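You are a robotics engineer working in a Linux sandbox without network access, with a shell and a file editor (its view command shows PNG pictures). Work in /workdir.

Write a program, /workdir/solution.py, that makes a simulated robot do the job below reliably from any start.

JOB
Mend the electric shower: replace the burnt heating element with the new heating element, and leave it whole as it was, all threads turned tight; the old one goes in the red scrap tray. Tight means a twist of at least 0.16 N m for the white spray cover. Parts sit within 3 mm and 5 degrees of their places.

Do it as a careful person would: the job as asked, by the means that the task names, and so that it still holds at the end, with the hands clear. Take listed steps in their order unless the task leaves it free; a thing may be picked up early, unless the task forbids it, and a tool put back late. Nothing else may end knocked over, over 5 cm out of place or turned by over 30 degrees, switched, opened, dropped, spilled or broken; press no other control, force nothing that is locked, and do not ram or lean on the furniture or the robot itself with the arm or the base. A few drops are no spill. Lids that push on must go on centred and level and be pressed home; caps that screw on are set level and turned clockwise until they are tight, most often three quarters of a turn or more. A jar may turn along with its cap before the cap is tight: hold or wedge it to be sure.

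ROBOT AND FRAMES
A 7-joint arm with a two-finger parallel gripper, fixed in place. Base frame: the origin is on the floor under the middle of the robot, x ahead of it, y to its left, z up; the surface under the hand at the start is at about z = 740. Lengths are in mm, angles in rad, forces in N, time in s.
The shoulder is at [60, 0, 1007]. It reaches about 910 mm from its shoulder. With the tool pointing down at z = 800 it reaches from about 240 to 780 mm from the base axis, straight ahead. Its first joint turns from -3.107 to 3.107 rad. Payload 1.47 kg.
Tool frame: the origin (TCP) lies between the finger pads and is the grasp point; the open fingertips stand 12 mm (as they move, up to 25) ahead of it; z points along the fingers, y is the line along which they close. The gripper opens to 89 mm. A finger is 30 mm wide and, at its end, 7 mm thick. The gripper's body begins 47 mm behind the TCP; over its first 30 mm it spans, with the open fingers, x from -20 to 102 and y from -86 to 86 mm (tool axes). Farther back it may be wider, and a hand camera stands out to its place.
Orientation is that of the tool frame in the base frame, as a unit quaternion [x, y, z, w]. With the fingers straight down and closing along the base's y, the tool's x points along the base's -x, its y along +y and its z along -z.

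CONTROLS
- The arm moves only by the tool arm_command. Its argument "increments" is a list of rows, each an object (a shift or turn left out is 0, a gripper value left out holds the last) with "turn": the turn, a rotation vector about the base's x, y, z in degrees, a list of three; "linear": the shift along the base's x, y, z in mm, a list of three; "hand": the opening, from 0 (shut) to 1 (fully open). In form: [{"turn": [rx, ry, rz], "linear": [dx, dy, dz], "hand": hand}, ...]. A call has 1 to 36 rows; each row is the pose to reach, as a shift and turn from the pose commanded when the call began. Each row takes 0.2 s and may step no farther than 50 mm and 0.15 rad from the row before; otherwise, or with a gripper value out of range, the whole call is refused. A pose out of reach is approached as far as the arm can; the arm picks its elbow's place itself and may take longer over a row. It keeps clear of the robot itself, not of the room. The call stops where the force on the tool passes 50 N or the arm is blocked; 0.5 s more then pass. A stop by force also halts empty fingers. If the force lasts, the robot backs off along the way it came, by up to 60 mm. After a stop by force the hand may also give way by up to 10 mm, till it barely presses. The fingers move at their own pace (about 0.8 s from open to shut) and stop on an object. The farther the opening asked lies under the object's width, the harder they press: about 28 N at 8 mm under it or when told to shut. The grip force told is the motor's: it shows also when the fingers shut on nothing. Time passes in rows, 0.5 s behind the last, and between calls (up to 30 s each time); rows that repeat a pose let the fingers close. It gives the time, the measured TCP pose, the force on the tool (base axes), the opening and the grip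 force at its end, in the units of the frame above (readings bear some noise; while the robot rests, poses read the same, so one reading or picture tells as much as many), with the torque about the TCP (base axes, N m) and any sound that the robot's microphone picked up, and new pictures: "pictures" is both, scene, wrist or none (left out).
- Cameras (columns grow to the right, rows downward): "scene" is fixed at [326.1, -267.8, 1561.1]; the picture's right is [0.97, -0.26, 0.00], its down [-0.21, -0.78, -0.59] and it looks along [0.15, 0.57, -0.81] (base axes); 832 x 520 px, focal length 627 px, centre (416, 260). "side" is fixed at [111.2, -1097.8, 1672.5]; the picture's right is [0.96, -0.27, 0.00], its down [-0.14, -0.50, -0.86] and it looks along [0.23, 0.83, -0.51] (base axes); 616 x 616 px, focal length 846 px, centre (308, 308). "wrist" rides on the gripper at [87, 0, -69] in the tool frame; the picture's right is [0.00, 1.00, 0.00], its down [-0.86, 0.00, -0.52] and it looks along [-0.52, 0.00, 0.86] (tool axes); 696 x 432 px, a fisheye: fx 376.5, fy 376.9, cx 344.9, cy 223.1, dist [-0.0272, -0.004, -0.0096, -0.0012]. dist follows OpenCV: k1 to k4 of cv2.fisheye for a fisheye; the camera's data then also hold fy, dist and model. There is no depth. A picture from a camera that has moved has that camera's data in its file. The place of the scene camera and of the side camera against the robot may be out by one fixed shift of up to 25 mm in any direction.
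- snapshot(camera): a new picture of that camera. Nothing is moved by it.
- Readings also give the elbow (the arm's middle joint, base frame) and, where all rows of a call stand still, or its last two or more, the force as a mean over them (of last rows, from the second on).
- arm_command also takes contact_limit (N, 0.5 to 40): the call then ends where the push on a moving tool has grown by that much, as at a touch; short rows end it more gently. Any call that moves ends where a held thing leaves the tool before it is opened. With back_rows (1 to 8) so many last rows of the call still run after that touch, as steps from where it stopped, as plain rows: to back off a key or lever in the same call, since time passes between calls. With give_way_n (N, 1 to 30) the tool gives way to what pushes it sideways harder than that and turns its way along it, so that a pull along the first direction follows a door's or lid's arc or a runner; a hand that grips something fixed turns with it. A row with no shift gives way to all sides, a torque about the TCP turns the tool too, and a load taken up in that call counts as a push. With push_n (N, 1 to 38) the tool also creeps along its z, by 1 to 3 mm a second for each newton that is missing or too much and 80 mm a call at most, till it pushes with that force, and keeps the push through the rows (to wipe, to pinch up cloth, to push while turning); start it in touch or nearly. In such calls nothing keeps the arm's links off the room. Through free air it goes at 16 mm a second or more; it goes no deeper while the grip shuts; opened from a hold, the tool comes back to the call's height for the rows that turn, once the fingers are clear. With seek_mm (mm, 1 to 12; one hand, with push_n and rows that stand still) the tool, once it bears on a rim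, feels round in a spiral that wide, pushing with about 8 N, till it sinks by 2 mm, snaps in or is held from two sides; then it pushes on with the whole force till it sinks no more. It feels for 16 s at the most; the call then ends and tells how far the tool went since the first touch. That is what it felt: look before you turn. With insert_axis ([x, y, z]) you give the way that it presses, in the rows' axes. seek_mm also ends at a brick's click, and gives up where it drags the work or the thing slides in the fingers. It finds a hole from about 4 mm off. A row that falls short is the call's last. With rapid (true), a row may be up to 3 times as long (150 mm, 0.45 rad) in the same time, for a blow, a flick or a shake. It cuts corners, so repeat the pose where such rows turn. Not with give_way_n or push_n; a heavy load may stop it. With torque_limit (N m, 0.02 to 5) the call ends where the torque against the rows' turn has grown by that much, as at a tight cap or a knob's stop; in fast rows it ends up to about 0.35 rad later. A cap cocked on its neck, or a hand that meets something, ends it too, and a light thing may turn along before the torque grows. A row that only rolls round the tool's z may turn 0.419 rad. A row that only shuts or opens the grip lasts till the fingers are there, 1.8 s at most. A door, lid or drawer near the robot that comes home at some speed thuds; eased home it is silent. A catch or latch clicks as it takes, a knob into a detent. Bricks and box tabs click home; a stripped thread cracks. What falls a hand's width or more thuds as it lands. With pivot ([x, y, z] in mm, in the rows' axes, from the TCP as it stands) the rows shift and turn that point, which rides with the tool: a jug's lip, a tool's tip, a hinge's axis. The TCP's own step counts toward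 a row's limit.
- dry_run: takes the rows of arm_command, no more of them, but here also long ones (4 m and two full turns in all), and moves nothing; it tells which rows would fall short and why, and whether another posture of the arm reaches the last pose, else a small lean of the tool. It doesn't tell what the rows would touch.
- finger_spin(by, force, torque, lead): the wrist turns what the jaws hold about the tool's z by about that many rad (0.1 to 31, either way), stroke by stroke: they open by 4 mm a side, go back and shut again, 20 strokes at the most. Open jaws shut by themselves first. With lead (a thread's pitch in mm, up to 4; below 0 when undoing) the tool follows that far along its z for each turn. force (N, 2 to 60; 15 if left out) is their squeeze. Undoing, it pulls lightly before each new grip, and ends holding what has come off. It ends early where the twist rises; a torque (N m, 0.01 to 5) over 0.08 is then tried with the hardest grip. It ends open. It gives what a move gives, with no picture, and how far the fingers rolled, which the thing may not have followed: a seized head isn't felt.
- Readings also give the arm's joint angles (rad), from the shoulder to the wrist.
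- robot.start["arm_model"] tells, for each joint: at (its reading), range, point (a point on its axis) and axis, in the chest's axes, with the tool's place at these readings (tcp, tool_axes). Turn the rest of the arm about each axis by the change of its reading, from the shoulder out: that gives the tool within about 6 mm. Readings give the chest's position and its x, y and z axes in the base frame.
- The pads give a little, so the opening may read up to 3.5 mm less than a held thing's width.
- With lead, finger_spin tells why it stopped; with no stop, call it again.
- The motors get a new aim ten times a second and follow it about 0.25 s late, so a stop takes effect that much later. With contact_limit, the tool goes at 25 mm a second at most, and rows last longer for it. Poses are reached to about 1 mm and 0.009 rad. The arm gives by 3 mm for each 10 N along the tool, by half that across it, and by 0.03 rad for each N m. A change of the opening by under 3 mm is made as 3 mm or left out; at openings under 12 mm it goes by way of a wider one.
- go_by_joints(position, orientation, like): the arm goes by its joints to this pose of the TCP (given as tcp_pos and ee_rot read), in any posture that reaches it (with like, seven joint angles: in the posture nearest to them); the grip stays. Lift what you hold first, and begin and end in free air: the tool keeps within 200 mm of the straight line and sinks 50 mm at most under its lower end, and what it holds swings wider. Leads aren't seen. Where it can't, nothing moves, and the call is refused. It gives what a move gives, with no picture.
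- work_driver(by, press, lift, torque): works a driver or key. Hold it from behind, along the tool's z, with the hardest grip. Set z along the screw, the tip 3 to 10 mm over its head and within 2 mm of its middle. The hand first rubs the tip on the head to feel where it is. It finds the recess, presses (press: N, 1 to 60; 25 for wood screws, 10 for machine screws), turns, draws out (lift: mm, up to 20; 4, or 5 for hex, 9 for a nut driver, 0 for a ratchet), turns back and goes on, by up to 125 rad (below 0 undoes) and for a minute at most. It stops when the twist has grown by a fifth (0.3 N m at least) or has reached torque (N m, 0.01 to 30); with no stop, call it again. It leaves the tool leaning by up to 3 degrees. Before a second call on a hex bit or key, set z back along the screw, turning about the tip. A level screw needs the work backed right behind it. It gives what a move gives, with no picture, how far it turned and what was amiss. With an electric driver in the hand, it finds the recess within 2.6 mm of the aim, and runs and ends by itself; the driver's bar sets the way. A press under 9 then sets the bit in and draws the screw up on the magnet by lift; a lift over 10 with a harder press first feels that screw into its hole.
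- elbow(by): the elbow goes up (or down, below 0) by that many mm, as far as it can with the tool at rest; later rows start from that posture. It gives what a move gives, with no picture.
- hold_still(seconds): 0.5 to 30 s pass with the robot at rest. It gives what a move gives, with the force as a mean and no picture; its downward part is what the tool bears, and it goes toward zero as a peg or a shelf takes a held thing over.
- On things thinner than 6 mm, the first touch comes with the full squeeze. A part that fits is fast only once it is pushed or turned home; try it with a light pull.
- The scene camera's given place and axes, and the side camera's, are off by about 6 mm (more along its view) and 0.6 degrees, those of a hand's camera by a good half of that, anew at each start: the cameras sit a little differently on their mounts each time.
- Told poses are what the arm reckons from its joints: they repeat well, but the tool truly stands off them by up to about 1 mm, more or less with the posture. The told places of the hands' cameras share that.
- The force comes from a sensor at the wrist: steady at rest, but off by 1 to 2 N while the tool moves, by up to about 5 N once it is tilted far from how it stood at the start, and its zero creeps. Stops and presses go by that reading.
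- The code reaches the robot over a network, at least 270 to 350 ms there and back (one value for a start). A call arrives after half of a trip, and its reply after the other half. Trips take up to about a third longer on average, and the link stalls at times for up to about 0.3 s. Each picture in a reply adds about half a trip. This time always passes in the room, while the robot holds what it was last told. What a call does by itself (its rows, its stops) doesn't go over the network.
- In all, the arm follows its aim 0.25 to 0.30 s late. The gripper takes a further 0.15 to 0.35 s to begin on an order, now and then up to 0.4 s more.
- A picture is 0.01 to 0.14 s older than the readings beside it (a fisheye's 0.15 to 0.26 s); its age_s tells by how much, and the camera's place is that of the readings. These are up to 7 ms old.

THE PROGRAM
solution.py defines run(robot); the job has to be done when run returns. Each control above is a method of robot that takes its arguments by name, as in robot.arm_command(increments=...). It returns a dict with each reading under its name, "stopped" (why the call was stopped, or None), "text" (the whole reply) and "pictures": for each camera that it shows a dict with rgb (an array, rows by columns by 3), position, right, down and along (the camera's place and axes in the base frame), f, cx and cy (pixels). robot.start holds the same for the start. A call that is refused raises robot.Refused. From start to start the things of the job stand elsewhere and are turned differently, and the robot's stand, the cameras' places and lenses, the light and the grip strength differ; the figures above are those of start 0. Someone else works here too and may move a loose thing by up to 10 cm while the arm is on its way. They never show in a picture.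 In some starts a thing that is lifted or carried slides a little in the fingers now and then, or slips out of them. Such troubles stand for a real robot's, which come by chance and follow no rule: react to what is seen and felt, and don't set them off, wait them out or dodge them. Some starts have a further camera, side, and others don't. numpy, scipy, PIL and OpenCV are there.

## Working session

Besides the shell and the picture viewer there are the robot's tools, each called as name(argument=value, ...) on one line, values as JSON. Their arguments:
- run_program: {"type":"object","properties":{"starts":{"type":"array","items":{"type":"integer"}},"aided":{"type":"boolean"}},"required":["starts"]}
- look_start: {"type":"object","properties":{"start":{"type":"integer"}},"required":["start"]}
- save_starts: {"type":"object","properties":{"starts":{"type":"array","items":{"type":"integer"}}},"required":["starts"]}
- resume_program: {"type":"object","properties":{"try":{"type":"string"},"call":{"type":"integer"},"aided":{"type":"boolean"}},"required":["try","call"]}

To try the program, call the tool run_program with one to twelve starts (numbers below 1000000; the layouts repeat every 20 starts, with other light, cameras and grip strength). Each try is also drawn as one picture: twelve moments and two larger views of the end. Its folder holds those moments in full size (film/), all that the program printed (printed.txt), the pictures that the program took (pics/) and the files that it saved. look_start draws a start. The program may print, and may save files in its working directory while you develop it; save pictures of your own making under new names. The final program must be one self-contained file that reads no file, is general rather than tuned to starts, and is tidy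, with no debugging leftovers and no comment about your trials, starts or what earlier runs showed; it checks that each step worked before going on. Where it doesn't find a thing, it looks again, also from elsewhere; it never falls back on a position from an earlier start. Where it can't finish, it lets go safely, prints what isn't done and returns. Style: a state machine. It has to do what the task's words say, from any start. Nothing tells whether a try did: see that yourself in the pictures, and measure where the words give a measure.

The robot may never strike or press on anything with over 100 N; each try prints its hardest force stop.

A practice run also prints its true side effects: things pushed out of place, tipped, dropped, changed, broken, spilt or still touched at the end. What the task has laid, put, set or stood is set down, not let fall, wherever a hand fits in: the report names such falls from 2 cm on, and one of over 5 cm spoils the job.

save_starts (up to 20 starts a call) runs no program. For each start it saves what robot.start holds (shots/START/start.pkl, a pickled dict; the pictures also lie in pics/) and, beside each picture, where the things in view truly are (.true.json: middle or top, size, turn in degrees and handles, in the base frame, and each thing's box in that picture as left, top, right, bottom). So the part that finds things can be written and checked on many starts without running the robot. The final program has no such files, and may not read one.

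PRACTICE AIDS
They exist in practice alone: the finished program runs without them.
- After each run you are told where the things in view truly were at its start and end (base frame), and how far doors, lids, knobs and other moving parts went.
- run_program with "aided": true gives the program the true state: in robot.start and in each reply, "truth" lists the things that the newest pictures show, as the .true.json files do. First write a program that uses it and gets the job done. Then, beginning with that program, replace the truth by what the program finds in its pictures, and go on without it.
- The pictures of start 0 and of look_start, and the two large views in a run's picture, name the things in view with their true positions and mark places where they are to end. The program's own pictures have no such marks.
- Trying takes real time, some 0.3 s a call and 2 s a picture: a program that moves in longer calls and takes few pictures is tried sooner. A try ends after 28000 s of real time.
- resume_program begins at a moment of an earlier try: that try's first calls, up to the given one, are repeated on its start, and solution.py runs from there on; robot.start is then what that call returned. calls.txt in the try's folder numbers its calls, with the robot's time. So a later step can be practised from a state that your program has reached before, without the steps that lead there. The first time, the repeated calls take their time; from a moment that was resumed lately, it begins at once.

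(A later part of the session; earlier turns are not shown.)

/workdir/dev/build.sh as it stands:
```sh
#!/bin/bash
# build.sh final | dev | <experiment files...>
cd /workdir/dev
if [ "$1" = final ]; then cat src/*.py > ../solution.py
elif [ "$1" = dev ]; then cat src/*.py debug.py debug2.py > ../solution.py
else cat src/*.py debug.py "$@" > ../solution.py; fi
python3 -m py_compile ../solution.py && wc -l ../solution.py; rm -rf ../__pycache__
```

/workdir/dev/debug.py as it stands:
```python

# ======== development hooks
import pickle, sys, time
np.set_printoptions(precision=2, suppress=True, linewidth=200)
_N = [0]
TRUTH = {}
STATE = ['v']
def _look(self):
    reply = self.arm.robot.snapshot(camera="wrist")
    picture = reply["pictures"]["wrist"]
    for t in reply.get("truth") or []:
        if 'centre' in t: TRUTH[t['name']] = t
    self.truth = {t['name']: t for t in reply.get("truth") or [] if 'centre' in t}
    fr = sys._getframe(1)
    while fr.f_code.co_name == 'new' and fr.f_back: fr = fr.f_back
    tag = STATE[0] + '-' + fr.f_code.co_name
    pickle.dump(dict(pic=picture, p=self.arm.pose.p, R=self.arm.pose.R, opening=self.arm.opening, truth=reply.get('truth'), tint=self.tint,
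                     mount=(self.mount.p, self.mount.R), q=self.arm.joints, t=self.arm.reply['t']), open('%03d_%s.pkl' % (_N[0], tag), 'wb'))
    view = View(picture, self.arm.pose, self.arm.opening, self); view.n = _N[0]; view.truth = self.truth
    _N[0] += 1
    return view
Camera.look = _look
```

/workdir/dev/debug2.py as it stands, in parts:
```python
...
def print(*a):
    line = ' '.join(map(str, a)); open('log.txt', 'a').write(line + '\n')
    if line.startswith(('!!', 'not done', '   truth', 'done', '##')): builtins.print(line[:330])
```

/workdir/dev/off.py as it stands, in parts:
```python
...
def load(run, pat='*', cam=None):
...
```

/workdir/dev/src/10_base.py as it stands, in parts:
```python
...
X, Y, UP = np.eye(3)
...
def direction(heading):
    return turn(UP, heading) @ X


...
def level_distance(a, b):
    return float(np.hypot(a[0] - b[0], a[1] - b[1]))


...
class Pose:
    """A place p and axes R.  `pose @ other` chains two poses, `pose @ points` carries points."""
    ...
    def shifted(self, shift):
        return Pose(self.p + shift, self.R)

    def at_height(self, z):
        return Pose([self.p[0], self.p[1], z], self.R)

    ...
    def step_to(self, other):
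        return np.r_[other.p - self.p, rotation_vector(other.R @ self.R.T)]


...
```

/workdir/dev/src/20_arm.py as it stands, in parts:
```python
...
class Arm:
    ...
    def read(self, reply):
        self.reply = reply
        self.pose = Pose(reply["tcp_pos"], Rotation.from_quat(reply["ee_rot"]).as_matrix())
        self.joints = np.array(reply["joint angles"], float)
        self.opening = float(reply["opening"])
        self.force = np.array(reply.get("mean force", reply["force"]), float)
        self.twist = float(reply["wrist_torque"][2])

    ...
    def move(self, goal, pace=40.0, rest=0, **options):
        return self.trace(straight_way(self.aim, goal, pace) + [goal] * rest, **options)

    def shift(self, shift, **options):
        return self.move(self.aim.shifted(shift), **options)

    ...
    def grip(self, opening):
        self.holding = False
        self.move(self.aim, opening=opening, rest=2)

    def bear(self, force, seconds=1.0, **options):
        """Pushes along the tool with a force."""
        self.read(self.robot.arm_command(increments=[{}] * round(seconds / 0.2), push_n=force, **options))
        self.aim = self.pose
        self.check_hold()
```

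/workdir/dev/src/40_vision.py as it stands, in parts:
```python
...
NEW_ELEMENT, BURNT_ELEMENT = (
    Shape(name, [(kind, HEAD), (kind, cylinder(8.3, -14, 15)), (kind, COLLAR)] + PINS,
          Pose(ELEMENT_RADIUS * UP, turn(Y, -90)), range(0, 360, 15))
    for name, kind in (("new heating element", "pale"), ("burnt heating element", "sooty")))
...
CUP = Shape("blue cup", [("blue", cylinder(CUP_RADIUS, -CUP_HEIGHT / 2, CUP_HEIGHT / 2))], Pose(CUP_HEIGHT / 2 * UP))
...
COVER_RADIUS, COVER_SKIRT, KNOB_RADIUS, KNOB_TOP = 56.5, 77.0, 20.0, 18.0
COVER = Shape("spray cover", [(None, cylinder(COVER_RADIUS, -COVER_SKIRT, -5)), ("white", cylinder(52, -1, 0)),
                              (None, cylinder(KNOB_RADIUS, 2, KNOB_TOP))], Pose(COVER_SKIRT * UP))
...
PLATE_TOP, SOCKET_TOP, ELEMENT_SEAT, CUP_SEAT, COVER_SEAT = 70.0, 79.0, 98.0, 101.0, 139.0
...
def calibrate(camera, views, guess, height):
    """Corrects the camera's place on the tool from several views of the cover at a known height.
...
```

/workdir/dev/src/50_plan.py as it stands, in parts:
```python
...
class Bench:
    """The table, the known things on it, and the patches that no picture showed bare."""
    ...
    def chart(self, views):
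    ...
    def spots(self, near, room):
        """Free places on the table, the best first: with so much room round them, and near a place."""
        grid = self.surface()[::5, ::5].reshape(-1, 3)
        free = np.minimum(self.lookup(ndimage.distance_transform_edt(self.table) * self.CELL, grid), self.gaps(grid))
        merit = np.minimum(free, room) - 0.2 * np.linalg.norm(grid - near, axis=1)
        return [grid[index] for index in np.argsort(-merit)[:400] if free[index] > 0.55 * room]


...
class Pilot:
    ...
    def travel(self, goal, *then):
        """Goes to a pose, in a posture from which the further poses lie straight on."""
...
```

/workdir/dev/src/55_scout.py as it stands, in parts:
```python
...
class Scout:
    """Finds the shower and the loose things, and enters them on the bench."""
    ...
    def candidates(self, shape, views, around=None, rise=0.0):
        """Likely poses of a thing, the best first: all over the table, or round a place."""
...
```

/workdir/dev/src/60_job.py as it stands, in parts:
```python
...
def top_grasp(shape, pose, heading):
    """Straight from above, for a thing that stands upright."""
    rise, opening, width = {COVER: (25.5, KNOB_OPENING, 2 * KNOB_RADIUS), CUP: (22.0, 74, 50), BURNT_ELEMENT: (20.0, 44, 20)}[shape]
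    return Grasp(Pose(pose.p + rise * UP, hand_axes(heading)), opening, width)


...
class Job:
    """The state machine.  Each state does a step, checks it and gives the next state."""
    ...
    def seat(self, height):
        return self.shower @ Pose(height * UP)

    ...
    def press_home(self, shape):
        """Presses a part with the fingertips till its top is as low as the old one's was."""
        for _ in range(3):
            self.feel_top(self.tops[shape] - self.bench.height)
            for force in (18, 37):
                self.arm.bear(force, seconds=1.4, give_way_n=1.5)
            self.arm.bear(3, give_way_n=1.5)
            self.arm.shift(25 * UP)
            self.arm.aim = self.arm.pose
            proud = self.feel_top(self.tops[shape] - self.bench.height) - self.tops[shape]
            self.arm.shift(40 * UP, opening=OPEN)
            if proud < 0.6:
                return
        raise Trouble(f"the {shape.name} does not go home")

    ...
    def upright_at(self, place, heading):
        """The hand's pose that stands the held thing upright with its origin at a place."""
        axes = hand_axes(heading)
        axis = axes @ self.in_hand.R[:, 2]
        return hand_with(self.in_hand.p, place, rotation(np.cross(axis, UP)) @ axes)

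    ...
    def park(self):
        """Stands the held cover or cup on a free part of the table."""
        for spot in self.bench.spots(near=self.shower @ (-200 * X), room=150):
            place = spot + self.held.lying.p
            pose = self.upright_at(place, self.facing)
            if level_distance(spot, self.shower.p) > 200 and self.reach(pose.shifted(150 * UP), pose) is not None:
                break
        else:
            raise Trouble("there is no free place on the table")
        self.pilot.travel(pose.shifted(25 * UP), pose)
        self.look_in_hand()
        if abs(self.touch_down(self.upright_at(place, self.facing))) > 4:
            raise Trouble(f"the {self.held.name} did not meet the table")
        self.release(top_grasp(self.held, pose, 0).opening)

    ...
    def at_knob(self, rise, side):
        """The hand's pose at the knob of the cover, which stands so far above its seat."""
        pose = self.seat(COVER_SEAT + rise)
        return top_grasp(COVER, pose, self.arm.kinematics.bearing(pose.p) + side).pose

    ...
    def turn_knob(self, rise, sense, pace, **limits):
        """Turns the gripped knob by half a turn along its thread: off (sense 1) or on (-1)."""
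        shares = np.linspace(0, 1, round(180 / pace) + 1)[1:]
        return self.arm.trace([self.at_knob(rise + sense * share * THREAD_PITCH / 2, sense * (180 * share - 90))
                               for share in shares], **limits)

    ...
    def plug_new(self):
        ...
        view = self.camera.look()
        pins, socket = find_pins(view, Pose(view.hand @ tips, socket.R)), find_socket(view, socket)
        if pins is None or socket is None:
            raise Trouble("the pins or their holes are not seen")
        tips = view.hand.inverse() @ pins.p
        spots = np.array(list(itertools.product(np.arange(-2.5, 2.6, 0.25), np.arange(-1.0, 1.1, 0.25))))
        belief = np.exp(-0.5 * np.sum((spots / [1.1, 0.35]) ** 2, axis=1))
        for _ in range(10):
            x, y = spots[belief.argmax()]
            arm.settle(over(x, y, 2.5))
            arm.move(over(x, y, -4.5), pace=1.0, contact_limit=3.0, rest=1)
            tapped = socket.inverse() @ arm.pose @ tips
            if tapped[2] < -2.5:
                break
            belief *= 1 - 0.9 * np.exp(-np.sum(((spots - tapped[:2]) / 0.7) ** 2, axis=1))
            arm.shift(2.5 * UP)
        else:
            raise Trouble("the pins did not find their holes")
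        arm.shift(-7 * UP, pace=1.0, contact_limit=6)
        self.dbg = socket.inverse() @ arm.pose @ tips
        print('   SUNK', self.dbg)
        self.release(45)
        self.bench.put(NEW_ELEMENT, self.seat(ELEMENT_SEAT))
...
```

View /workdir/runs/029_start2/film.png

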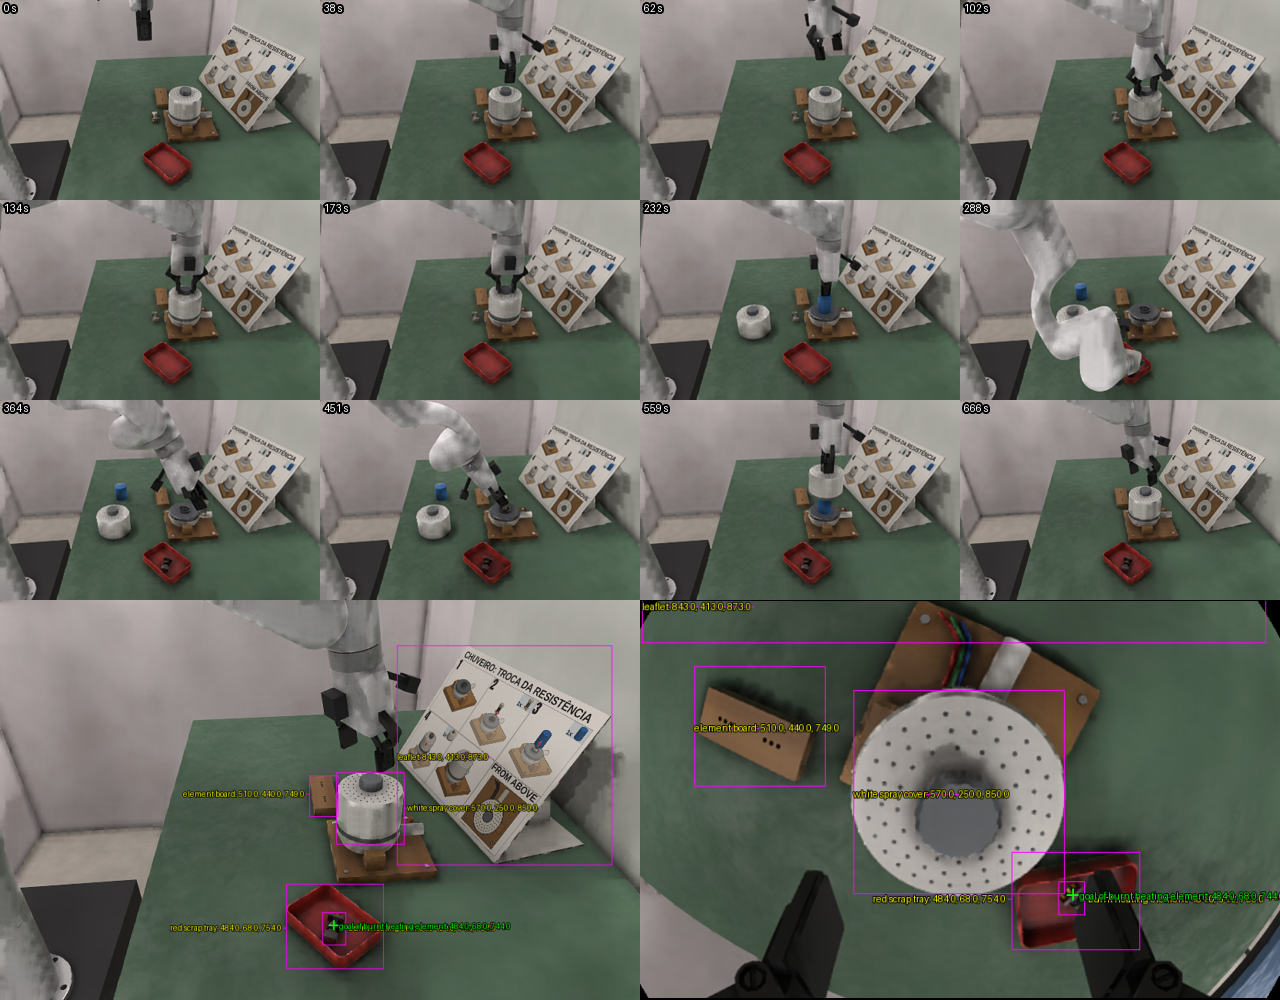

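```bash
cd /workdir/dev; python3 - <<'E'
p='src/60_job.py'; s=open(p).read()
s=s.replace('''        for spot in self.bench.spots(near=self.shower @ (-200 * X), room=150):
            place = spot + self.held.lying.p
            pose = self.upright_at(place, self.facing)
            if level_distance(spot, self.shower.p) > 200 and self.reach(pose.shifted(150 * UP), pose) is not None:
                break
''','''        work = [self.shower.p, self.bench.poses.get(NEW_ELEMENT, self.shower).p]
        for spot in self.bench.spots(near=self.shower @ (-200 * X), room=130):
            place = spot + self.held.lying.p
            pose = self.upright_at(place, self.facing)
            if min(level_distance(spot, other) for other in work) > 240 and self.reach(pose.shifted(150 * UP), pose) is not None:
                break
''')
s=s.replace("            self.arm.bear(3, give_way_n=1.5)\n","")
s=s.replace("x, y = spots[belief.argmax()]","x, y = spots[belief.argmax()] + [1.5, 0]").replace("(spots - tapped[:2])","(spots + [1.5, 0] - tapped[:2])")
open(p,'w').write(s)
E
./build.sh dev
```

```text
1422 ../solution.py
```

run_program(starts=[0,1,3,4,6,7,8,9,10,11,12,13], aided=true)

```text
start 0: the simulator could not run this start; take another

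start 1: the program ran to its end; ended at 291 s after 98 calls; force stops 0; side effects: none; picture: runs/030_start1/film.png
truly, at the start (base frame, mm): new heating element middle [618.0, 488.0, 749.0], turned 41.0 degrees; white spray cover middle [570.0, 350.0, 850.0], turned -90.0 degrees; red scrap tray top [441.0, 206.0, 744.0], turned -123.0 degrees
truly, at the end (base frame, mm): new heating element middle [618.0, 488.0, 749.0], turned 41.0 degrees; white spray cover middle [550.0, 337.0, 848.0], turned 94.0 degrees; red scrap tray top [441.0, 206.0, 744.0], turned -123.0 degrees; red scrap tray middle [441.0, 206.0, 754.0], turned -123.0 degrees; element board middle [510.0, 540.0, 749.0], turned -90.0 degrees; leaflet middle [813.0, 429.0, 873.0], turned -85.0 degrees
!! TROUBLE park_cover Slipped the fingers are empty | p [ 520.7  350.4 1009.5] op 17.1 q [ 0.61  0.36  0.06  1.45 -0.02  1.34  1.44] call 96 ['park_cover', 'park', 'travel', 'trace', 'check_hold']
   truth {'new heating element': ([618.0, 488.0, 749.0], 41.0, 90), 'white spray cover': ([550.0, 337.0, 848.0], 94.0, 18)}
not done: park_cover the fingers are empty

start 3: the program did not end by itself; ended at 92 s after 37 calls; force stops 0; side effects: none; picture: runs/030_start3/film.png
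truly, at the start (base frame, mm): new heating element middle [578.0, 621.0, 749.0], turned 125.0 degrees; white spray cover middle [570.0, 400.0, 850.0], turned -90.0 degrees; red scrap tray top [397.0, 313.0, 744.0], turned -105.0 degrees
truly, at the end (base frame, mm): new heating element middle [578.0, 621.0, 749.0], turned 125.0 degrees; white spray cover middle [570.0, 400.0, 850.0], turned -90.0 degrees; red scrap tray top [397.0, 313.0, 744.0], turned -105.0 degrees; red scrap tray middle [397.0, 313.0, 754.0], turned -105.0 degrees; element board middle [510.0, 590.0, 749.0], turned -90.0 degrees; leaflet middle [829.0, 517.0, 873.0], turned -85.0 degrees

start 4: the program ran to its end; ended at 689 s after 276 calls; force stops 0; side effects: none; picture: runs/030_start4/film.png
truly, at the start (base frame, mm): new heating element middle [449.0, -140.0, 749.0], turned 102.0 degrees; white spray cover middle [570.0, -350.0, 850.0], turned -90.0 degrees; red scrap tray top [448.0, -526.0, 744.0], turned -101.0 degrees; element board middle [510.0, -160.0, 749.0], turned -90.0 degrees; leaflet middle [763.0, -21.0, 873.0], turned -96.0 degrees
truly, at the end (base frame, mm): new heating element middle [570.0, -350.0, 838.0], turned 90.0 degrees; white spray cover middle [570.0, -350.0, 850.0], turned -141.0 degrees; burnt heating element middle [447.0, -524.0, 753.0], turned -56.0 degrees; red scrap tray top [448.0, -526.0, 744.0], turned -101.0 degrees; element board middle [510.0, -160.0, 749.0], turned -90.0 degrees; red scrap tray middle [448.0, -526.0, 754.0], turned -101.0 degrees; leaflet middle [763.0, -21.0, 873.0], turned -96.0 degrees

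start 6: the simulator could not run this start; take another

start 7: the simulator could not run this start; take another

start 8: the program ran to its end; ended at 549 s after 246 calls; force stops 0; side effects: none; picture: runs/030_start8/film.png
truly, at the start (base frame, mm): new heating element middle [472.0, 357.0, 749.0], turned 151.0 degrees; white spray cover middle [570.0, 350.0, 850.0], turned -90.0 degrees; red scrap tray top [593.0, 170.0, 744.0], turned -79.0 degrees
truly, at the end (base frame, mm): new heating element middle [570.0, 350.0, 838.0], turned 89.0 degrees; white spray cover middle [577.0, 331.0, 850.0], turned 144.0 degrees; burnt heating element middle [595.0, 169.0, 753.0], turned -10.0 degrees; red scrap tray top [593.0, 171.0, 744.0], turned -79.0 degrees; red scrap tray middle [593.0, 171.0, 754.0], turned -79.0 degrees; element board middle [510.0, 540.0, 749.0], turned -90.0 degrees; leaflet middle [827.0, 621.0, 873.0], turned -80.0 degrees
!! TROUBLE fit_cover Slipped the fingers are empty | p [570.3 348.7 958.7] op 21.2 q [ 0.72  0.53 -0.17  1.35  0.09  1.27  0.55] call 244 ['fit_cover', 'set_on', 'touch_down', 'move', 'trace', 'check_hold']
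   truth {'new heating element': ([570.0, 350.0, 838.0], 89.0, 0), 'white spray cover': ([577.0, 330.0, 850.0], 144.0, 14), 'burnt heating element': ([595.0, 169.0, 753.0], -10.0, 90)}
not done: fit_cover the fingers are empty

start 9: the program did not end by itself; ended at 88 s after 37 calls; force stops 0; side effects: none; picture: runs/030_start9/film.png
truly, at the start (base frame, mm): new heating element middle [541.0, 152.0, 749.0], turned 85.0 degrees; white spray cover middle [570.0, 50.0, 850.0], turned -90.0 degrees; red scrap tray top [626.0, -150.0, 744.0], turned -75.0 degrees; element board middle [510.0, 240.0, 749.0], turned -90.0 degrees
truly, at the end (base frame, mm): new heating element middle [541.0, 152.0, 749.0], turned 85.0 degrees; white spray cover middle [570.0, 50.0, 850.0], turned -90.0 degrees; red scrap tray top [626.0, -150.0, 744.0], turned -75.0 degrees; element board middle [510.0, 240.0, 749.0], turned -90.0 degrees; red scrap tray middle [626.0, -150.0, 754.0], turned -75.0 degrees; leaflet middle [785.0, 385.0, 873.0], turned -91.0 degrees

start 10: the program ran to its end; ended at 676 s after 284 calls; force stops 0; side effects: none; picture: runs/030_start10/film.png
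truly, at the start (base frame, mm): new heating element middle [525.0, 455.0, 749.0], turned -87.0 degrees; white spray cover middle [570.0, 350.0, 850.0], turned -90.0 degrees; red scrap tray top [402.0, 239.0, 744.0], turned -116.0 degrees; red scrap tray middle [402.0, 239.0, 754.0], turned -116.0 degrees
truly, at the end (base frame, mm): new heating element middle [570.0, 350.0, 838.0], turned 90.0 degrees; white spray cover middle [570.0, 350.0, 850.0], turned 152.0 degrees; burnt heating element middle [405.0, 237.0, 753.0], turned 6.0 degrees; red scrap tray top [402.0, 239.0, 744.0], turned -116.0 degrees; red scrap tray middle [402.0, 239.0, 754.0], turned -116.0 degrees; element board middle [510.0, 540.0, 749.0], turned -90.0 degrees; leaflet middle [806.0, 634.0, 873.0], turned -89.0 degrees

start 11: the simulator could not run this start; take another

start 12: the simulator could not run this start; take another

start 13: the simulator could not run this start; take another
```

```bash
cd /workdir/runs; ls -d 030*; for r in 030_start3 030_start9; do cat $r/printed.txt | tail -5; tail -4 $r/log.txt; tail -3 $r/calls.txt; done; free -m; cat /sys/fs/cgroup/memory.max /sys/fs/cgroup/memory.events /sys/fs/cgroup/memory.peak 2>/dev/null; nproc; df -h /workdir /tmp; du -sh /workdir/runs
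```

```text
030_start0
030_start1
030_start10
030_start11
030_start12
030_start13
030_start3
030_start4
030_start6
030_start7
030_start8
030_start9
   shower [567.74 403.2  742.94] 0.77
== gauge t=34 call 16
   touch -1.0 [568.1 403.4 920.9] F [0.  0.2 0.7]
   calibrated [569.87 399.83 880.9 ] [ 83.12   1.36 -69.64]
35 87.9 s snapshot
36 91.6 s arm_command
37 92.0 s snapshot
   shower [571.06  49.88 741.14] 0.26
== gauge t=32 call 16
   touch 1.4 [571.   50.3 921.5] F [0.1 0.2 0.8]
   calibrated [569.95  49.74 881.5 ] [ 85.85  -1.39 -70.95]
35 83.6 s snapshot
36 87.2 s arm_command
37 87.6 s snapshot
               total        used        free      shared  buff/cache   available
Mem:            3984         367        3366          13         471        3617
Swap:              0           0           0
2
Filesystem      Size  Used Avail Use% Mounted on
/dev/vda        252G  3.0G   79G   4% /
/dev/vda        252G  3.0G   79G   4% /
1.5G	/workdir/runs
```

```bash
cd /workdir/dev; cat > m1.py <<'E'
from off import *
import resource
def mem(tag): print(tag, resource.getrusage(resource.RUSAGE_SELF).ru_maxrss//1024,'MB', round(time.process_time(),1))
mem('start')
V=load('030_start4',list(range(15)))
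mem('loaded')
class P: pass
p=P(); p.camera=V[0].camera; p.bench=Bench(741.); s=Scout(p); s.views=V
c=s.candidates(COVER,V[:3],rise=COVER_SEAT-COVER_SKIRT); mem('cover')
c=calibrate(p.camera,V,c[0].at_height(881),881); mem('calib')
s.chart(c); mem('chart')
E
python3 m1.py; ls -la ../runs/030_start4 | head -8;  du -sh ../runs/030_start4/*/
```

```text
start 93 MB 0.7
loaded 106 MB 0.7
cover 218 MB 1.2
calib 218 MB 2.6
chart 441 MB 22.3
total 28804
drwxr-xr-x  4 agent agent    4096 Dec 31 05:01 .
drwxr-xr-x 58 agent agent    4096 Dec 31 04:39 ..
-rw-r--r--  1 agent agent  903721 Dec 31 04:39 000_survey-look_at.pkl
-rw-r--r--  1 agent agent  903842 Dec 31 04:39 001_survey-look_at.pkl
-rw-r--r--  1 agent agent  903594 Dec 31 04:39 002_survey-look_at.pkl
-rw-r--r--  1 agent agent  903970 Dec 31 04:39 003_survey-look_at.pkl
-rw-r--r--  1 agent agent  903722 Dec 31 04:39 004_survey-look_at.pkl
2.5M	../runs/030_start4/film/
11M	../runs/030_start4/pics/
```

```bash
cd /workdir/dev; cat > d1.py <<'E'
import os
def run(robot):
    j = Job(robot); a = j.arm
    T = {t['name']: t for t in robot.start['truth'] if 'centre' in t}
    rng = np.random.default_rng(int(abs(robot.start['pictures']['wrist']['rgb'].astype(int).sum())))
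    c = np.array(T['white spray cover']['centre']) + [0, 0, 30.5]
    j.shower = Pose(c - COVER_SEAT * UP); j.facing = 0
    def truth(n):
        out = {}
        for cam in ('scene', 'wrist'):
            r = robot.snapshot(camera=cam); out.update({t['name']: t for t in r.get('truth') or [] if 'centre' in t})
        t = out.get(n)
        return t and ((np.array(t['centre']) - j.shower.p * [1, 1, 0]).tolist(), t['yaw'], t['tilt'], t['size'])
    def drop(name, lift):
        h = rng.uniform(140, 220); d = rng.uniform(15, 125); inbound = rng.random() < .5
        a.shift(lift * UP); p0 = a.aim; u = direction(h)
        v = -1 if inbound else 1
        s = d - v * 130
        a.move(p0.shifted(s * u), rest=1)
        poses = [p0.shifted((s + v * 30 * i) * u) for i in range(1, 8)]
        rows = [{"linear": a.aim.step_to(q)[:3].tolist()} for q in poses]
        rows[2]['hand'] = (a.opening + 12) / 89
        a.holding = False; a.read(robot.arm_command(increments=rows)); a.aim = a.pose
        a.shift(60 * UP, opening=89, rest=12)
        print('DROP', name, 'd %.0f' % d, 'in' if inbound else 'out', truth(name))
    a.move(j.at_knob(100, 0)); a.move(j.at_knob(30, 0), opening=58, rest=2); a.move(j.at_knob(0, 0))
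    for i in range(5):
        a.move(j.at_knob(1.25 * i, -90)); a.grip(0); j.turn_knob(1.25 * i, 1, 7.5); a.grip(58); a.move(j.at_knob(1.25 * i + 1, 0))
    a.move(j.at_knob(6, 0), rest=1); a.grip(0)
    if MODE == 0: return drop('white spray cover', 80)
    a.shift(90 * UP); a.shift([-200, 260, 0]); a.shift(-(90 + 66) * UP, rest=2); a.grip(70); a.shift(160 * UP)
    g = top_grasp(CUP, j.seat(CUP_SEAT), 0); a.move(g.pose.shifted(150 * UP), opening=74); a.move(g.pose, rest=1); a.grip(0); a.shift(30 * UP, pace=3)
    if MODE == 1: return drop('blue chamber cup', 40)
    a.shift(60 * UP); a.shift([-200, -300, 0]); a.shift(-(90 + 69) * UP, rest=2); a.grip(80); a.shift(160 * UP)
    g = top_grasp(BURNT_ELEMENT, j.seat(ELEMENT_SEAT), 0); a.move(g.pose.shifted(150 * UP), opening=44); a.move(g.pose, rest=1); a.grip(0); a.shift(30 * UP, pace=3)
    return drop('burnt heating element', 1)
E
echo "MODE=0" > d0.py; ./build.sh d1.py d0.py
```

```text
1389 ../solution.py
```

run_program(starts=[22,42,62,82,102,122,142,162,182,202,222,242], aided=true)

```text
start 22: the program ran to its end; ended at 106 s after 41 calls; force stops 0; side effects: none; picture: runs/031_start22/film.png
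truly, at the start (base frame, mm): new heating element middle [470.0, 303.0, 749.0], turned -178.0 degrees; white spray cover middle [570.0, 250.0, 850.0], turned -90.0 degrees; red scrap tray top [484.0, 68.0, 744.0], turned -55.0 degrees; red scrap tray middle [484.0, 68.0, 754.0], turned -55.0 degrees
truly, at the end (base frame, mm): new heating element middle [469.0, 303.0, 749.0], turned -178.0 degrees; blue chamber cup middle [570.0, 250.0, 841.0], turned -90.0 degrees; white spray cover middle [223.0, 455.0, 797.0], turned 47.0 degrees; red scrap tray top [484.0, 68.0, 744.0], turned -55.0 degrees; element board middle [510.0, 440.0, 749.0], turned -90.0 degrees; red scrap tray middle [484.0, 68.0, 754.0], turned -55.0 degrees
DROP white spray cover d 111 out ([-347.0, 205.0, 797.0], 47.0, 90, [113.0, 113.0, 95.0])

start 42: the program ran to its end; ended at 111 s after 41 calls; force stops 0; side effects: shower cover on the floor; picture: runs/031_start42/film.png
truly, at the start (base frame, mm): new heating element middle [470.0, 303.0, 749.0], turned -178.0 degrees; white spray cover middle [570.0, 250.0, 850.0], turned -90.0 degrees; red scrap tray top [484.0, 68.0, 744.0], turned -55.0 degrees
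truly, at the end (base frame, mm): new heating element middle [470.0, 303.0, 749.0], turned -178.0 degrees; blue chamber cup middle [570.0, 250.0, 841.0], turned -90.0 degrees; white spray cover middle [912.0, -253.0, 50.0], turned 107.0 degrees; red scrap tray top [484.0, 68.0, 744.0], turned -55.0 degrees; red scrap tray middle [484.0, 68.0, 754.0], turned -55.0 degrees; element board middle [510.0, 440.0, 749.0], turned -90.0 degrees
DROP white spray cover d 121 out ([342.0, -503.0, 50.0], 107.0, 152, [113.0, 113.0, 95.0])

start 62: the program crashed; ended at 102 s after 36 calls; force stops 0; side effects: none; picture: runs/031_start62/film.png
truly, at the start (base frame, mm): new heating element middle [470.0, 303.0, 749.0], turned -178.0 degrees; white spray cover middle [570.0, 250.0, 850.0], turned -90.0 degrees; red scrap tray top [484.0, 68.0, 744.0], turned -55.0 degrees; red scrap tray middle [484.0, 68.0, 754.0], turned -55.0 degrees
truly, at the end (base frame, mm): new heating element middle [470.0, 303.0, 749.0], turned -178.0 degrees; white spray cover middle [570.0, 250.0, 856.0], turned 88.0 degrees; red scrap tray top [484.0, 68.0, 744.0], turned -55.0 degrees; element board middle [510.0, 440.0, 749.0], turned -90.0 degrees; red scrap tray middle [484.0, 68.0, 754.0], turned -55.0 degrees; leaflet middle [843.0, 412.0, 873.0], turned -79.0 degrees
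Traceback (most recent call last):
  File "solution.py", line 1382, in run
    if MODE == 0: return drop('white spray cover', 80)
                         ~~~~^^^^^^^^^^^^^^^^^^^^^^^^^
  File "solution.py", line 1368, in drop
    a.shift(lift * UP); p0 = a.aim; u = direction(h)
    ~~~~~~~^^^^^^^^^^^
  File "solution.py", line 260, in shift
    return self.move(self.aim.shifted(shift), **options)
           ~~~~~~~~~^^^^^^^^^^^^^^^^^^^^^^^^^^^^^^^^^^^^
  File "solution.py", line 257, in move
    return self.trace(straight_way(self.aim, goal, pace) + [goal] * rest, **options)
           ~~~~~~~~~~^^^^^^^^^^^^^^^^^^^^^^^^^^^^^^^^^^^^^^^^^^^^^^^^^^^^^^^^^^^^^^^
  File "solution.py", line 253, in trace
    raise Trouble("a move fell short: " + (stopped or "out of reach"))
<run_path>.Trouble: a move fell short: stopped in row 3: the held thing left the tool; the commanded pose is now the measured one

start 82: the program crashed; ended at 3 s after 1 calls; force stops 0; side effects: none; picture: runs/031_start82/film.png
truly, at the start (base frame, mm): new heating element middle [470.0, 303.0, 749.0], turned -178.0 degrees; white spray cover middle [570.0, 250.0, 850.0], turned -90.0 degrees; red scrap tray top [484.0, 68.0, 744.0], turned -55.0 degrees; red scrap tray middle [484.0, 68.0, 754.0], turned -55.0 degrees
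truly, at the end (base frame, mm): new heating element middle [470.0, 303.0, 749.0], turned -178.0 degrees; white spray cover middle [570.0, 250.0, 850.0], turned -90.0 degrees; red scrap tray top [484.0, 68.0, 744.0], turned -55.0 degrees; red scrap tray middle [484.0, 68.0, 754.0], turned -55.0 degrees
Traceback (most recent call last):
  File "solution.py", line 1378, in run
    a.move(j.at_knob(100, 0)); a.move(j.at_knob(30, 0), opening=58, rest=2); a.move(j.at_knob(0, 0))
    ~~~~~~^^^^^^^^^^^^^^^^^^^
  File "solution.py", line 257, in move
    return self.trace(straight_way(self.aim, goal, pace) + [goal] * rest, **options)
           ~~~~~~~~~~^^^^^^^^^^^^^^^^^^^^^^^^^^^^^^^^^^^^^^^^^^^^^^^^^^^^^^^^^^^^^^^
  File "solution.py", line 253, in trace
    raise Trouble("a move fell short: " + (stopped or "out of reach"))
<run_path>.Trouble: a move fell short: out of reach

start 102: the program ran to its end; ended at 112 s after 41 calls; force stops 0; side effects: none; picture: runs/031_start102/film.png
truly, at the start (base frame, mm): new heating element middle [470.0, 303.0, 749.0], turned -178.0 degrees; white spray cover middle [570.0, 250.0, 850.0], turned -90.0 degrees; red scrap tray top [484.0, 68.0, 744.0], turned -55.0 degrees
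truly, at the end (base frame, mm): new heating element middle [470.0, 303.0, 749.0], turned -178.0 degrees; white spray cover middle [550.0, 237.0, 849.0], turned 66.0 degrees; red scrap tray top [484.0, 68.0, 744.0], turned -55.0 degrees; red scrap tray middle [484.0, 68.0, 754.0], turned -55.0 degrees; element board middle [510.0, 440.0, 749.0], turned -90.0 degrees
DROP white spray cover d 47 out ([-20.0, -13.0, 849.0], 66.0, 18, [113.0, 113.0, 95.0])

start 122: the program ran to its end; ended at 108 s after 41 calls; force stops 0; side effects: none; picture: runs/031_start122/film.png
truly, at the start (base frame, mm): new heating element middle [470.0, 303.0, 749.0], turned -178.0 degrees; white spray cover middle [570.0, 250.0, 850.0], turned -90.0 degrees; red scrap tray top [484.0, 68.0, 744.0], turned -55.0 degrees; element board middle [510.0, 440.0, 749.0], turned -90.0 degrees
truly, at the end (base frame, mm): new heating element middle [470.0, 303.0, 749.0], turned -178.0 degrees; blue chamber cup middle [570.0, 250.0, 841.0], turned -90.0 degrees; white spray cover middle [807.0, -342.0, 797.0], turned 150.0 degrees; red scrap tray top [484.0, 68.0, 744.0], turned -55.0 degrees; element board middle [510.0, 440.0, 749.0], turned -90.0 degrees; leaflet middle [843.0, 412.0, 873.0], turned -79.0 degrees; red scrap tray middle [484.0, 68.0, 754.0], turned -55.0 degrees
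DROP white spray cover d 56 in ([221.0, -583.0, 797.0], 150.0, 90, [113.0, 113.0, 95.0])

start 142: the program crashed; ended at 3 s after 1 calls; force stops 0; side effects: none; picture: runs/031_start142/film.png
truly, at the start (base frame, mm): new heating element middle [470.0, 303.0, 749.0], turned -178.0 degrees; white spray cover middle [570.0, 250.0, 850.0], turned -90.0 degrees; red scrap tray top [484.0, 68.0, 744.0], turned -55.0 degrees; red scrap tray middle [484.0, 68.0, 754.0], turned -55.0 degrees
truly, at the end (base frame, mm): new heating element middle [470.0, 303.0, 749.0], turned -178.0 degrees; white spray cover middle [570.0, 250.0, 850.0], turned -90.0 degrees; red scrap tray top [484.0, 68.0, 744.0], turned -55.0 degrees; red scrap tray middle [484.0, 68.0, 754.0], turned -55.0 degrees
Traceback (most recent call last):
  File "solution.py", line 1378, in run
    a.move(j.at_knob(100, 0)); a.move(j.at_knob(30, 0), opening=58, rest=2); a.move(j.at_knob(0, 0))
    ~~~~~~^^^^^^^^^^^^^^^^^^^
  File "solution.py", line 257, in move
    return self.trace(straight_way(self.aim, goal, pace) + [goal] * rest, **options)
           ~~~~~~~~~~^^^^^^^^^^^^^^^^^^^^^^^^^^^^^^^^^^^^^^^^^^^^^^^^^^^^^^^^^^^^^^^
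  File "solution.py", line 253, in trace
    raise Trouble("a move fell short: " + (stopped or "out of reach"))
<run_path>.Trouble: a move fell short: out of reach

start 162: the program ran to its end; ended at 107 s after 41 calls; force stops 0; side effects: none; picture: runs/031_start162/film.png
truly, at the start (base frame, mm): new heating element middle [470.0, 303.0, 749.0], turned -178.0 degrees; white spray cover middle [570.0, 250.0, 850.0], turned -90.0 degrees; red scrap tray top [484.0, 68.0, 744.0], turned -55.0 degrees; red scrap tray middle [484.0, 68.0, 754.0], turned -55.0 degrees
truly, at the end (base frame, mm): new heating element middle [470.0, 303.0, 749.0], turned -178.0 degrees; blue chamber cup middle [570.0, 250.0, 841.0], turned -90.0 degrees; white spray cover middle [395.0, 192.0, 787.0], turned 92.0 degrees; red scrap tray top [484.0, 68.0, 744.0], turned -55.0 degrees; red scrap tray middle [484.0, 68.0, 754.0], turned -55.0 degrees; element board middle [510.0, 440.0, 749.0], turned -90.0 degrees; leaflet middle [843.0, 412.0, 873.0], turned -79.0 degrees
DROP white spray cover d 119 in ([-175.0, -58.0, 787.0], 92.0, 0, [113.0, 113.0, 95.0])

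start 182: the program ran to its end; ended at 110 s after 41 calls; force stops 0; side effects: none; picture: runs/031_start182/film.png
truly, at the start (base frame, mm): new heating element middle [470.0, 303.0, 749.0], turned -178.0 degrees; white spray cover middle [570.0, 250.0, 850.0], turned -90.0 degrees; red scrap tray top [484.0, 68.0, 744.0], turned -55.0 degrees
truly, at the end (base frame, mm): new heating element middle [470.0, 303.0, 749.0], turned -178.0 degrees; white spray cover middle [584.0, 232.0, 849.0], turned 108.0 degrees; red scrap tray top [484.0, 68.0, 744.0], turned -55.0 degrees; red scrap tray middle [484.0, 68.0, 754.0], turned -55.0 degrees; element board middle [510.0, 440.0, 749.0], turned -90.0 degrees
DROP white spray cover d 24 out ([14.0, -18.0, 849.0], 108.0, 16, [113.0, 113.0, 95.0])

start 202: the program ran to its end; ended at 108 s after 41 calls; force stops 0; side effects: shower cover on the floor; picture: runs/031_start202/film.png
truly, at the start (base frame, mm): new heating element middle [470.0, 303.0, 749.0], turned -178.0 degrees; white spray cover middle [570.0, 250.0, 850.0], turned -90.0 degrees; red scrap tray top [484.0, 68.0, 744.0], turned -55.0 degrees; red scrap tray middle [484.0, 68.0, 754.0], turned -55.0 degrees; element board middle [510.0, 440.0, 749.0], turned -90.0 degrees
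truly, at the end (base frame, mm): new heating element middle [483.0, 321.0, 749.0], turned -157.0 degrees; blue chamber cup middle [570.0, 250.0, 841.0], turned -90.0 degrees; white spray cover middle [-535.0, 279.0, 47.0], turned 96.0 degrees; red scrap tray top [484.0, 68.0, 744.0], turned -55.0 degrees; element board middle [510.0, 440.0, 749.0], turned -90.0 degrees; red scrap tray middle [484.0, 68.0, 754.0], turned -55.0 degrees
DROP white spray cover d 92 out ([-1105.0, 29.0, 47.0], 96.0, 0, [113.0, 113.0, 95.0])

start 222: the program crashed; ended at 3 s after 1 calls; force stops 0; side effects: none; picture: runs/031_start222/film.png
truly, at the start (base frame, mm): new heating element middle [470.0, 303.0, 749.0], turned -178.0 degrees; white spray cover middle [570.0, 250.0, 850.0], turned -90.0 degrees; red scrap tray top [484.0, 68.0, 744.0], turned -55.0 degrees; red scrap tray middle [484.0, 68.0, 754.0], turned -55.0 degrees
truly, at the end (base frame, mm): new heating element middle [470.0, 303.0, 749.0], turned -178.0 degrees; white spray cover middle [570.0, 250.0, 850.0], turned -90.0 degrees; red scrap tray top [484.0, 68.0, 744.0], turned -55.0 degrees; red scrap tray middle [484.0, 68.0, 754.0], turned -55.0 degrees
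Traceback (most recent call last):
  File "solution.py", line 1378, in run
    a.move(j.at_knob(100, 0)); a.move(j.at_knob(30, 0), opening=58, rest=2); a.move(j.at_knob(0, 0))
    ~~~~~~^^^^^^^^^^^^^^^^^^^
  File "solution.py", line 257, in move
    return self.trace(straight_way(self.aim, goal, pace) + [goal] * rest, **options)
           ~~~~~~~~~~^^^^^^^^^^^^^^^^^^^^^^^^^^^^^^^^^^^^^^^^^^^^^^^^^^^^^^^^^^^^^^^
  File "solution.py", line 253, in trace
    raise Trouble("a move fell short: " + (stopped or "out of reach"))
<run_path>.Trouble: a move fell short: out of reach

start 242: the program crashed; ended at 3 s after 1 calls; force stops 0; side effects: none; picture: runs/031_start242/film.png
truly, at the start (base frame, mm): new heating element middle [470.0, 303.0, 749.0], turned -178.0 degrees; white spray cover middle [570.0, 250.0, 850.0], turned -90.0 degrees; red scrap tray top [484.0, 68.0, 744.0], turned -55.0 degrees; red scrap tray middle [484.0, 68.0, 754.0], turned -55.0 degrees
truly, at the end (base frame, mm): new heating element middle [470.0, 303.0, 749.0], turned -178.0 degrees; white spray cover middle [570.0, 250.0, 850.0], turned -90.0 degrees; red scrap tray top [484.0, 68.0, 744.0], turned -55.0 degrees; red scrap tray middle [484.0, 68.0, 754.0], turned -55.0 degrees
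Traceback (most recent call last):
  File "solution.py", line 1378, in run
    a.move(j.at_knob(100, 0)); a.move(j.at_knob(30, 0), opening=58, rest=2); a.move(j.at_knob(0, 0))
    ~~~~~~^^^^^^^^^^^^^^^^^^^
  File "solution.py", line 257, in move
    return self.trace(straight_way(self.aim, goal, pace) + [goal] * rest, **options)
           ~~~~~~~~~~^^^^^^^^^^^^^^^^^^^^^^^^^^^^^^^^^^^^^^^^^^^^^^^^^^^^^^^^^^^^^^^
  File "solution.py", line 253, in trace
    raise Trouble("a move fell short: " + (stopped or "out of reach"))
<run_path>.Trouble: a move fell short: out of reach
```

```bash
cd /workdir/runs; for r in 030_start1 030_start4 030_start8 030_start10; do echo $r; grep -E "in hand|touch|pins|holes|SUNK|None|grasp|HEARD|OFF" $r/log.txt | grep -v "pop\|snap" | cut -c1-150; grep -c "tap" $r/log.txt; done
```

```text
030_start1
   touch 1.0 [571.4 354.1 921.6] F [-0.3 -0.2  0.5]
0
030_start4
   touch 1.0 [ 572.4 -349.   921.6] F [0.2 0.2 0.5]
   in hand 16 [-0.82  0.1  26.38] axis [-0.24 -0.14] at [ 320.  -350.6  814.6] tilt 0.3 err [-0.  -0.6  2.6] (yaw -146.0 tilt 0) 0.75
   touch 0.1 [ 322.  -350.4  846.1] F [0.4 0.3 0.8]
   touch 0.2 [ 570.8 -350.3  896.8] F [-0.2  0.   0.7]
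   in hand 17 [ 1.77  0.03 23.23] axis [ 0.11 -0.  ] at [ 301.6 -509.2  797.3] tilt 0.0 err [ 1.6 -0.2  1.3] (yaw -90.0 tilt 0) 0.98
   touch -0.8 [ 298.  -509.8  796. ] F [ 0.4 -0.1  0.2]
   touch -0.2 [ 570.  -350.7  889.4] F [0.4 0.2 0.1]
   touch -5.5 [ 438.3 -533.6  776.7] F [ 1.4 -0.8  0.5]
   grasp [ 458.8  -137.77  770.83] pitch 20 heading -167 38 20
   grasp [ 440.04 -142.19  766.92] pitch 0 heading -168 42 26
   touch 0.2 [ 440.4 -142.4  764.2] F [ 0.4 -0.1  0.3]
   touch 0.3 [ 339.  -140.   767.1] F [0.9 0.1 0.2]
   grasp [ 339.87 -102.55  769.77] pitch 55 heading -94 38 20
   grasp [ 340.15 -100.3   769.77] pitch 55 heading -94 38 20
   touch -1.2 [ 341.2 -101.2  766.2] F [-0.1 -0.2 -0.5]
   touch -0.7 [ 551.5 -313.8  867.4] F [ 0.6 -0.5  0.4]
   pins 25 (array([-0.79, -0.28,  0.  ]), array([17.04, -0.08, 54.97])) 0.57 ([571.0, -350.0, 855.0], 1)
   holes [-2.5  -0.19  0.  ]
   SUNK [ 1.8   0.16 -6.68]
   touch 1.5 [ 571.2 -350.2  890.9] F [ 0.3 -0.2  0.5]
   OFF [-2.55  1.53 -5.3 ] [ 0.38 -0.41 -0.24]
   touch 0.4 [ 568.1 -348.4  889.8] F [0.5 0.  0.8]
   in hand 27 [-0.18 -0.08 22.48] axis [-0.11 -0.11] at [ 570.3 -349.9  923.8] tilt 0.0 err [1.3 0.1 0.8] (yaw -90.0 tilt 0) 0.98
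   touch -1.2 [ 570.4 -350.3  865.9] F [0.5 0.  0.5]
   touch 1.0 [ 570.6 -351.   897.8] F [ 0.3 -0.6  0.4]
   OFF [-2.45  1.13 -5.2 ] [ 0.34 -0.27 -0.21]
   touch 0.0 [ 567.8 -349.1  896.8] F [ 0.7 -0.8  0.7]
   in hand 29 [ 0.58  0.09 25.48] axis [-0.45 -0.26] at [ 570.1 -349.2  938. ] tilt 0.4 err [ 0.1 -0.2  3. ] (yaw -146.0 tilt 1) 0.98
   touch 0.2 [ 569.7 -350.1  913.3] F [ 0.4 -0.6  0.3]
3
030_start8
   touch 3.4 [568.6 340.3 920.3] F [-0.1  0.4  0.8]
   in hand 16 [-1.04 -0.11 25.98] axis [-0.32 -0.35] at [319.2 169.6 813.1] tilt 0.5 err [-0.8 -0.4  1.1] (yaw 146.0 tilt 0) 0.75
   touch 0.8 [321.  170.  845.1] F [0.3 0.5 1.3]
   touch 0.0 [570.5 348.9 895.3] F [0.4 0.6 0.7]
   in hand 17 [ 2.06 -0.19 22.79] axis [0.11 0.11] at [321.4 549.7 796.7] tilt 0.0 err [ 2.4 -0.3  0.7] (yaw -90.0 tilt 0) 0.98
   touch -0.4 [317.8 550.4 794.7] F [0.3 0.4 0.8]
   touch 0.2 [569.8 349.7 888.5] F [0.  0.1 0.6]
   touch -5.5 [589.4 156.5 774.8] F [0.5 0.2 0.2]
   grasp [463.47 342.28 769.14] pitch 50 heading 62 42 26
   grasp [462.86 340.34 769.14] pitch 50 heading 62 42 26
   touch -0.9 [463.1 340.  765.6] F [0.1 0.1 0.4]
   touch -0.7 [315.6 374.8 768.5] F [-0.1  0.4  0.3]
   grasp [271.06 363.82 768.47] pitch 55 heading 15 38 20
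   grasp [269.33 364.19 768.47] pitch 55 heading 15 38 20
   touch -0.7 [270.5 364.6 765.4] F [0.2 0.3 0.3]
   touch -1.0 [551.9 384.5 865.9] F [-0.5 -0.2  0.7]
   pins 25 (array([ 2.32, -0.08,  0.  ]), array([14.38,  0.03, 56.59])) 0.42 ([573.0, 350.0, 855.0], 3)
   holes [-2.94 -0.41  0.  ]
   SUNK [ 1.81  0.05 -6.19]
   touch 0.9 [570.5 349.3 889.4] F [0.1 0.2 0.6]
   OFF [-2.73 -2.05 -5.7 ] [ 0.28  0.45 -0.28]
   touch -0.3 [567.7 346.7 888.2] F [0.3 0.4 0.6]
   in hand 27 [-0.89  0.25 22.7 ] axis [ 0.12 -0.11] at [569.3 349.1 922.2] tilt 0.0 err [ 0.3 -0.9  0.2] (yaw -90.0 tilt 0) 0.99
   touch -1.3 [571.1 349.2 864.7] F [0.  0.2 0.4]
   touch 1.3 [569.9 349.  896.6] F [-0.2  0.2  0.5]
   OFF [-2.43 -1.45 -5.9 ] [ 0.15  0.39 -0.5 ]
   touch 0.3 [567.6 347.1 895.6] F [-0.8  0.   0.9]
   in hand 29 [-0.15 -0.11 30.96] axis [-0.25 -0.02] at [569.9 349.8 930.6] tilt 0.4 err [-0.1 -1.2  0.6] (yaw 146.0 tilt 0) 0.99
!! TROUBLE fit_cover Slipped the fingers are empty | p [570.3 348.7 958.7] op 21.2 q [ 0.72  0.53 -0.17  1.35  0.09  1.27  0.55] call 244 ['fit_cover'
3
030_start10
   touch -1.8 [572.6 346.8 921. ] F [-0.2 -0.2  0.5]
   in hand 16 [ 0.18  0.08 24.63] axis [-0.31 -0.59] at [299.8 370.5 814.6] tilt 0.0 err [-0.2 -0.5  2.6] (yaw 146.0 tilt 0) 0.70
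   touch 0.2 [300.  370.3 843.8] F [-0.3 -0.1  0.5]
   touch 0.1 [570.  349.4 896.1] F [-0.4  0.1  0.5]
   in hand 17 [ 1.53  0.12 22.64] axis [-0.23 -0.11] at [321.3 589.6 797.6] tilt 0.0 err [ 2.3 -1.4  1.6] (yaw -90.0 tilt 0) 0.98
   touch -0.7 [318.4 589.6 794.9] F [-0.7  0.4  0.4]
   touch 0.0 [570.3 349.2 889. ] F [-0.4 -0.3  0.4]
   touch -5.0 [403.1 225.  776.1] F [-0.5 -0.1  0.2]
   grasp [525.14 453.8  763.6 ] pitch 0 heading 93 68 54
   grasp [525.13 453.57 763.6 ] pitch 0 heading 95 68 54
   touch 1.1 [525.6 453.6 759.3] F [-0.5  0.1  0.9]
   touch 3.4 [560.1 129.7 766.9] F [-0.7  0.   0.6]
   grasp [557.58 100.89 769.17] pitch 55 heading 84 38 20
   grasp [557.87  99.96 769.17] pitch 55 heading 85 38 20
   touch -0.6 [557.9  99.6 766.2] F [-0.3 -0.2  0.9]
   touch 0.0 [551.6 385.9 867.7] F [-0.6 -0.1  0.7]
   pins 25 (array([2.21, 0.32, 0.  ]), array([15.09,  0.11, 57.43])) 0.51 ([572.0, 350.0, 856.0], 1)
   holes [-1.67 -0.04  0.  ]
   SUNK [ 1.5  -0.2  -6.83]
   touch 1.3 [569.3 349.1 890.3] F [-0.6  0.   0.8]
   OFF [-1.56 -1.12 -3.8 ] [-0.19  0.39  0.05]
   touch 0.2 [568.2 347.2 889.2] F [-0.4 -0.1  0.6]
   in hand 27 [-0.37  0.53 21.85] axis [0.11 0.11] at [569.6 349.  923. ] tilt 0.0 err [-0.4 -1.  -0. ] (yaw -90.0 tilt 0) 0.98
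   touch -0.8 [570.5 349.6 865. ] F [-0.2  0.   0.5]
   touch 1.2 [569.9 348.6 897.3] F [-0.1 -0.1  0.6]
   OFF [-1.56 -1.52 -4.3 ] [-0.02  0.26 -0.18]
   touch 0.0 [568.6 347.2 896.1] F [-0.6  0.   0.8]
   in hand 29 [-0.45  0.07 25.17] axis [ 0.04 -0.44] at [568.9 348.2 937.5] tilt 0.2 err [-0.1 -0.8  1.5] (yaw 146.0 tilt 0) 0.98
   touch 0.2 [570.1 348.8 912.4] F [-0.3  0.6  0.2]
3
```

```bash
cd /workdir/dev; python3 - <<'E'
s=open('d1.py').read()
s=s.replace("    a.move(j.at_knob(100, 0));","    j.bench.gap_to_unknown += 500; j.pilot.travel(j.at_knob(100, 0));")
s=s.replace("def run(robot):","def run(robot):\n    try: go(robot)\n    except Trouble as e: print('TROUBLE', e, STEP)\nSTEP=[]\ndef go(robot):")
s=s.replace("    if MODE == 0","    STEP.append('cover')\n    if MODE == 0").replace("    if MODE == 1: return drop('blue chamber cup', 40)\n    a.shift(60 * UP); a.shift([-200, -300, 0]); a.shift(-(90 + 69) * UP, rest=2); a.grip(80); a.shift(160 * UP)\n","    STEP.append('cup'); drop('blue chamber cup', 40); t = truth('blue chamber cup')\n    if t and t[0][2] > 810: return\n    STEP.append('burnt')\n")
s=s.replace("d = rng.uniform(15, 125)","d = rng.uniform(5, 110)")
s=s.replace("rows[2]['hand'] = (a.opening + 12) / 89","rows[2]['hand'] = (a.opening + 12) / 89; rows = rows[:6]")
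open('d1.py','w').write(s)
E
echo "MODE=1" > d0.py; ./build.sh d1.py d0.py
```

```text
1395 ../solution.py
```

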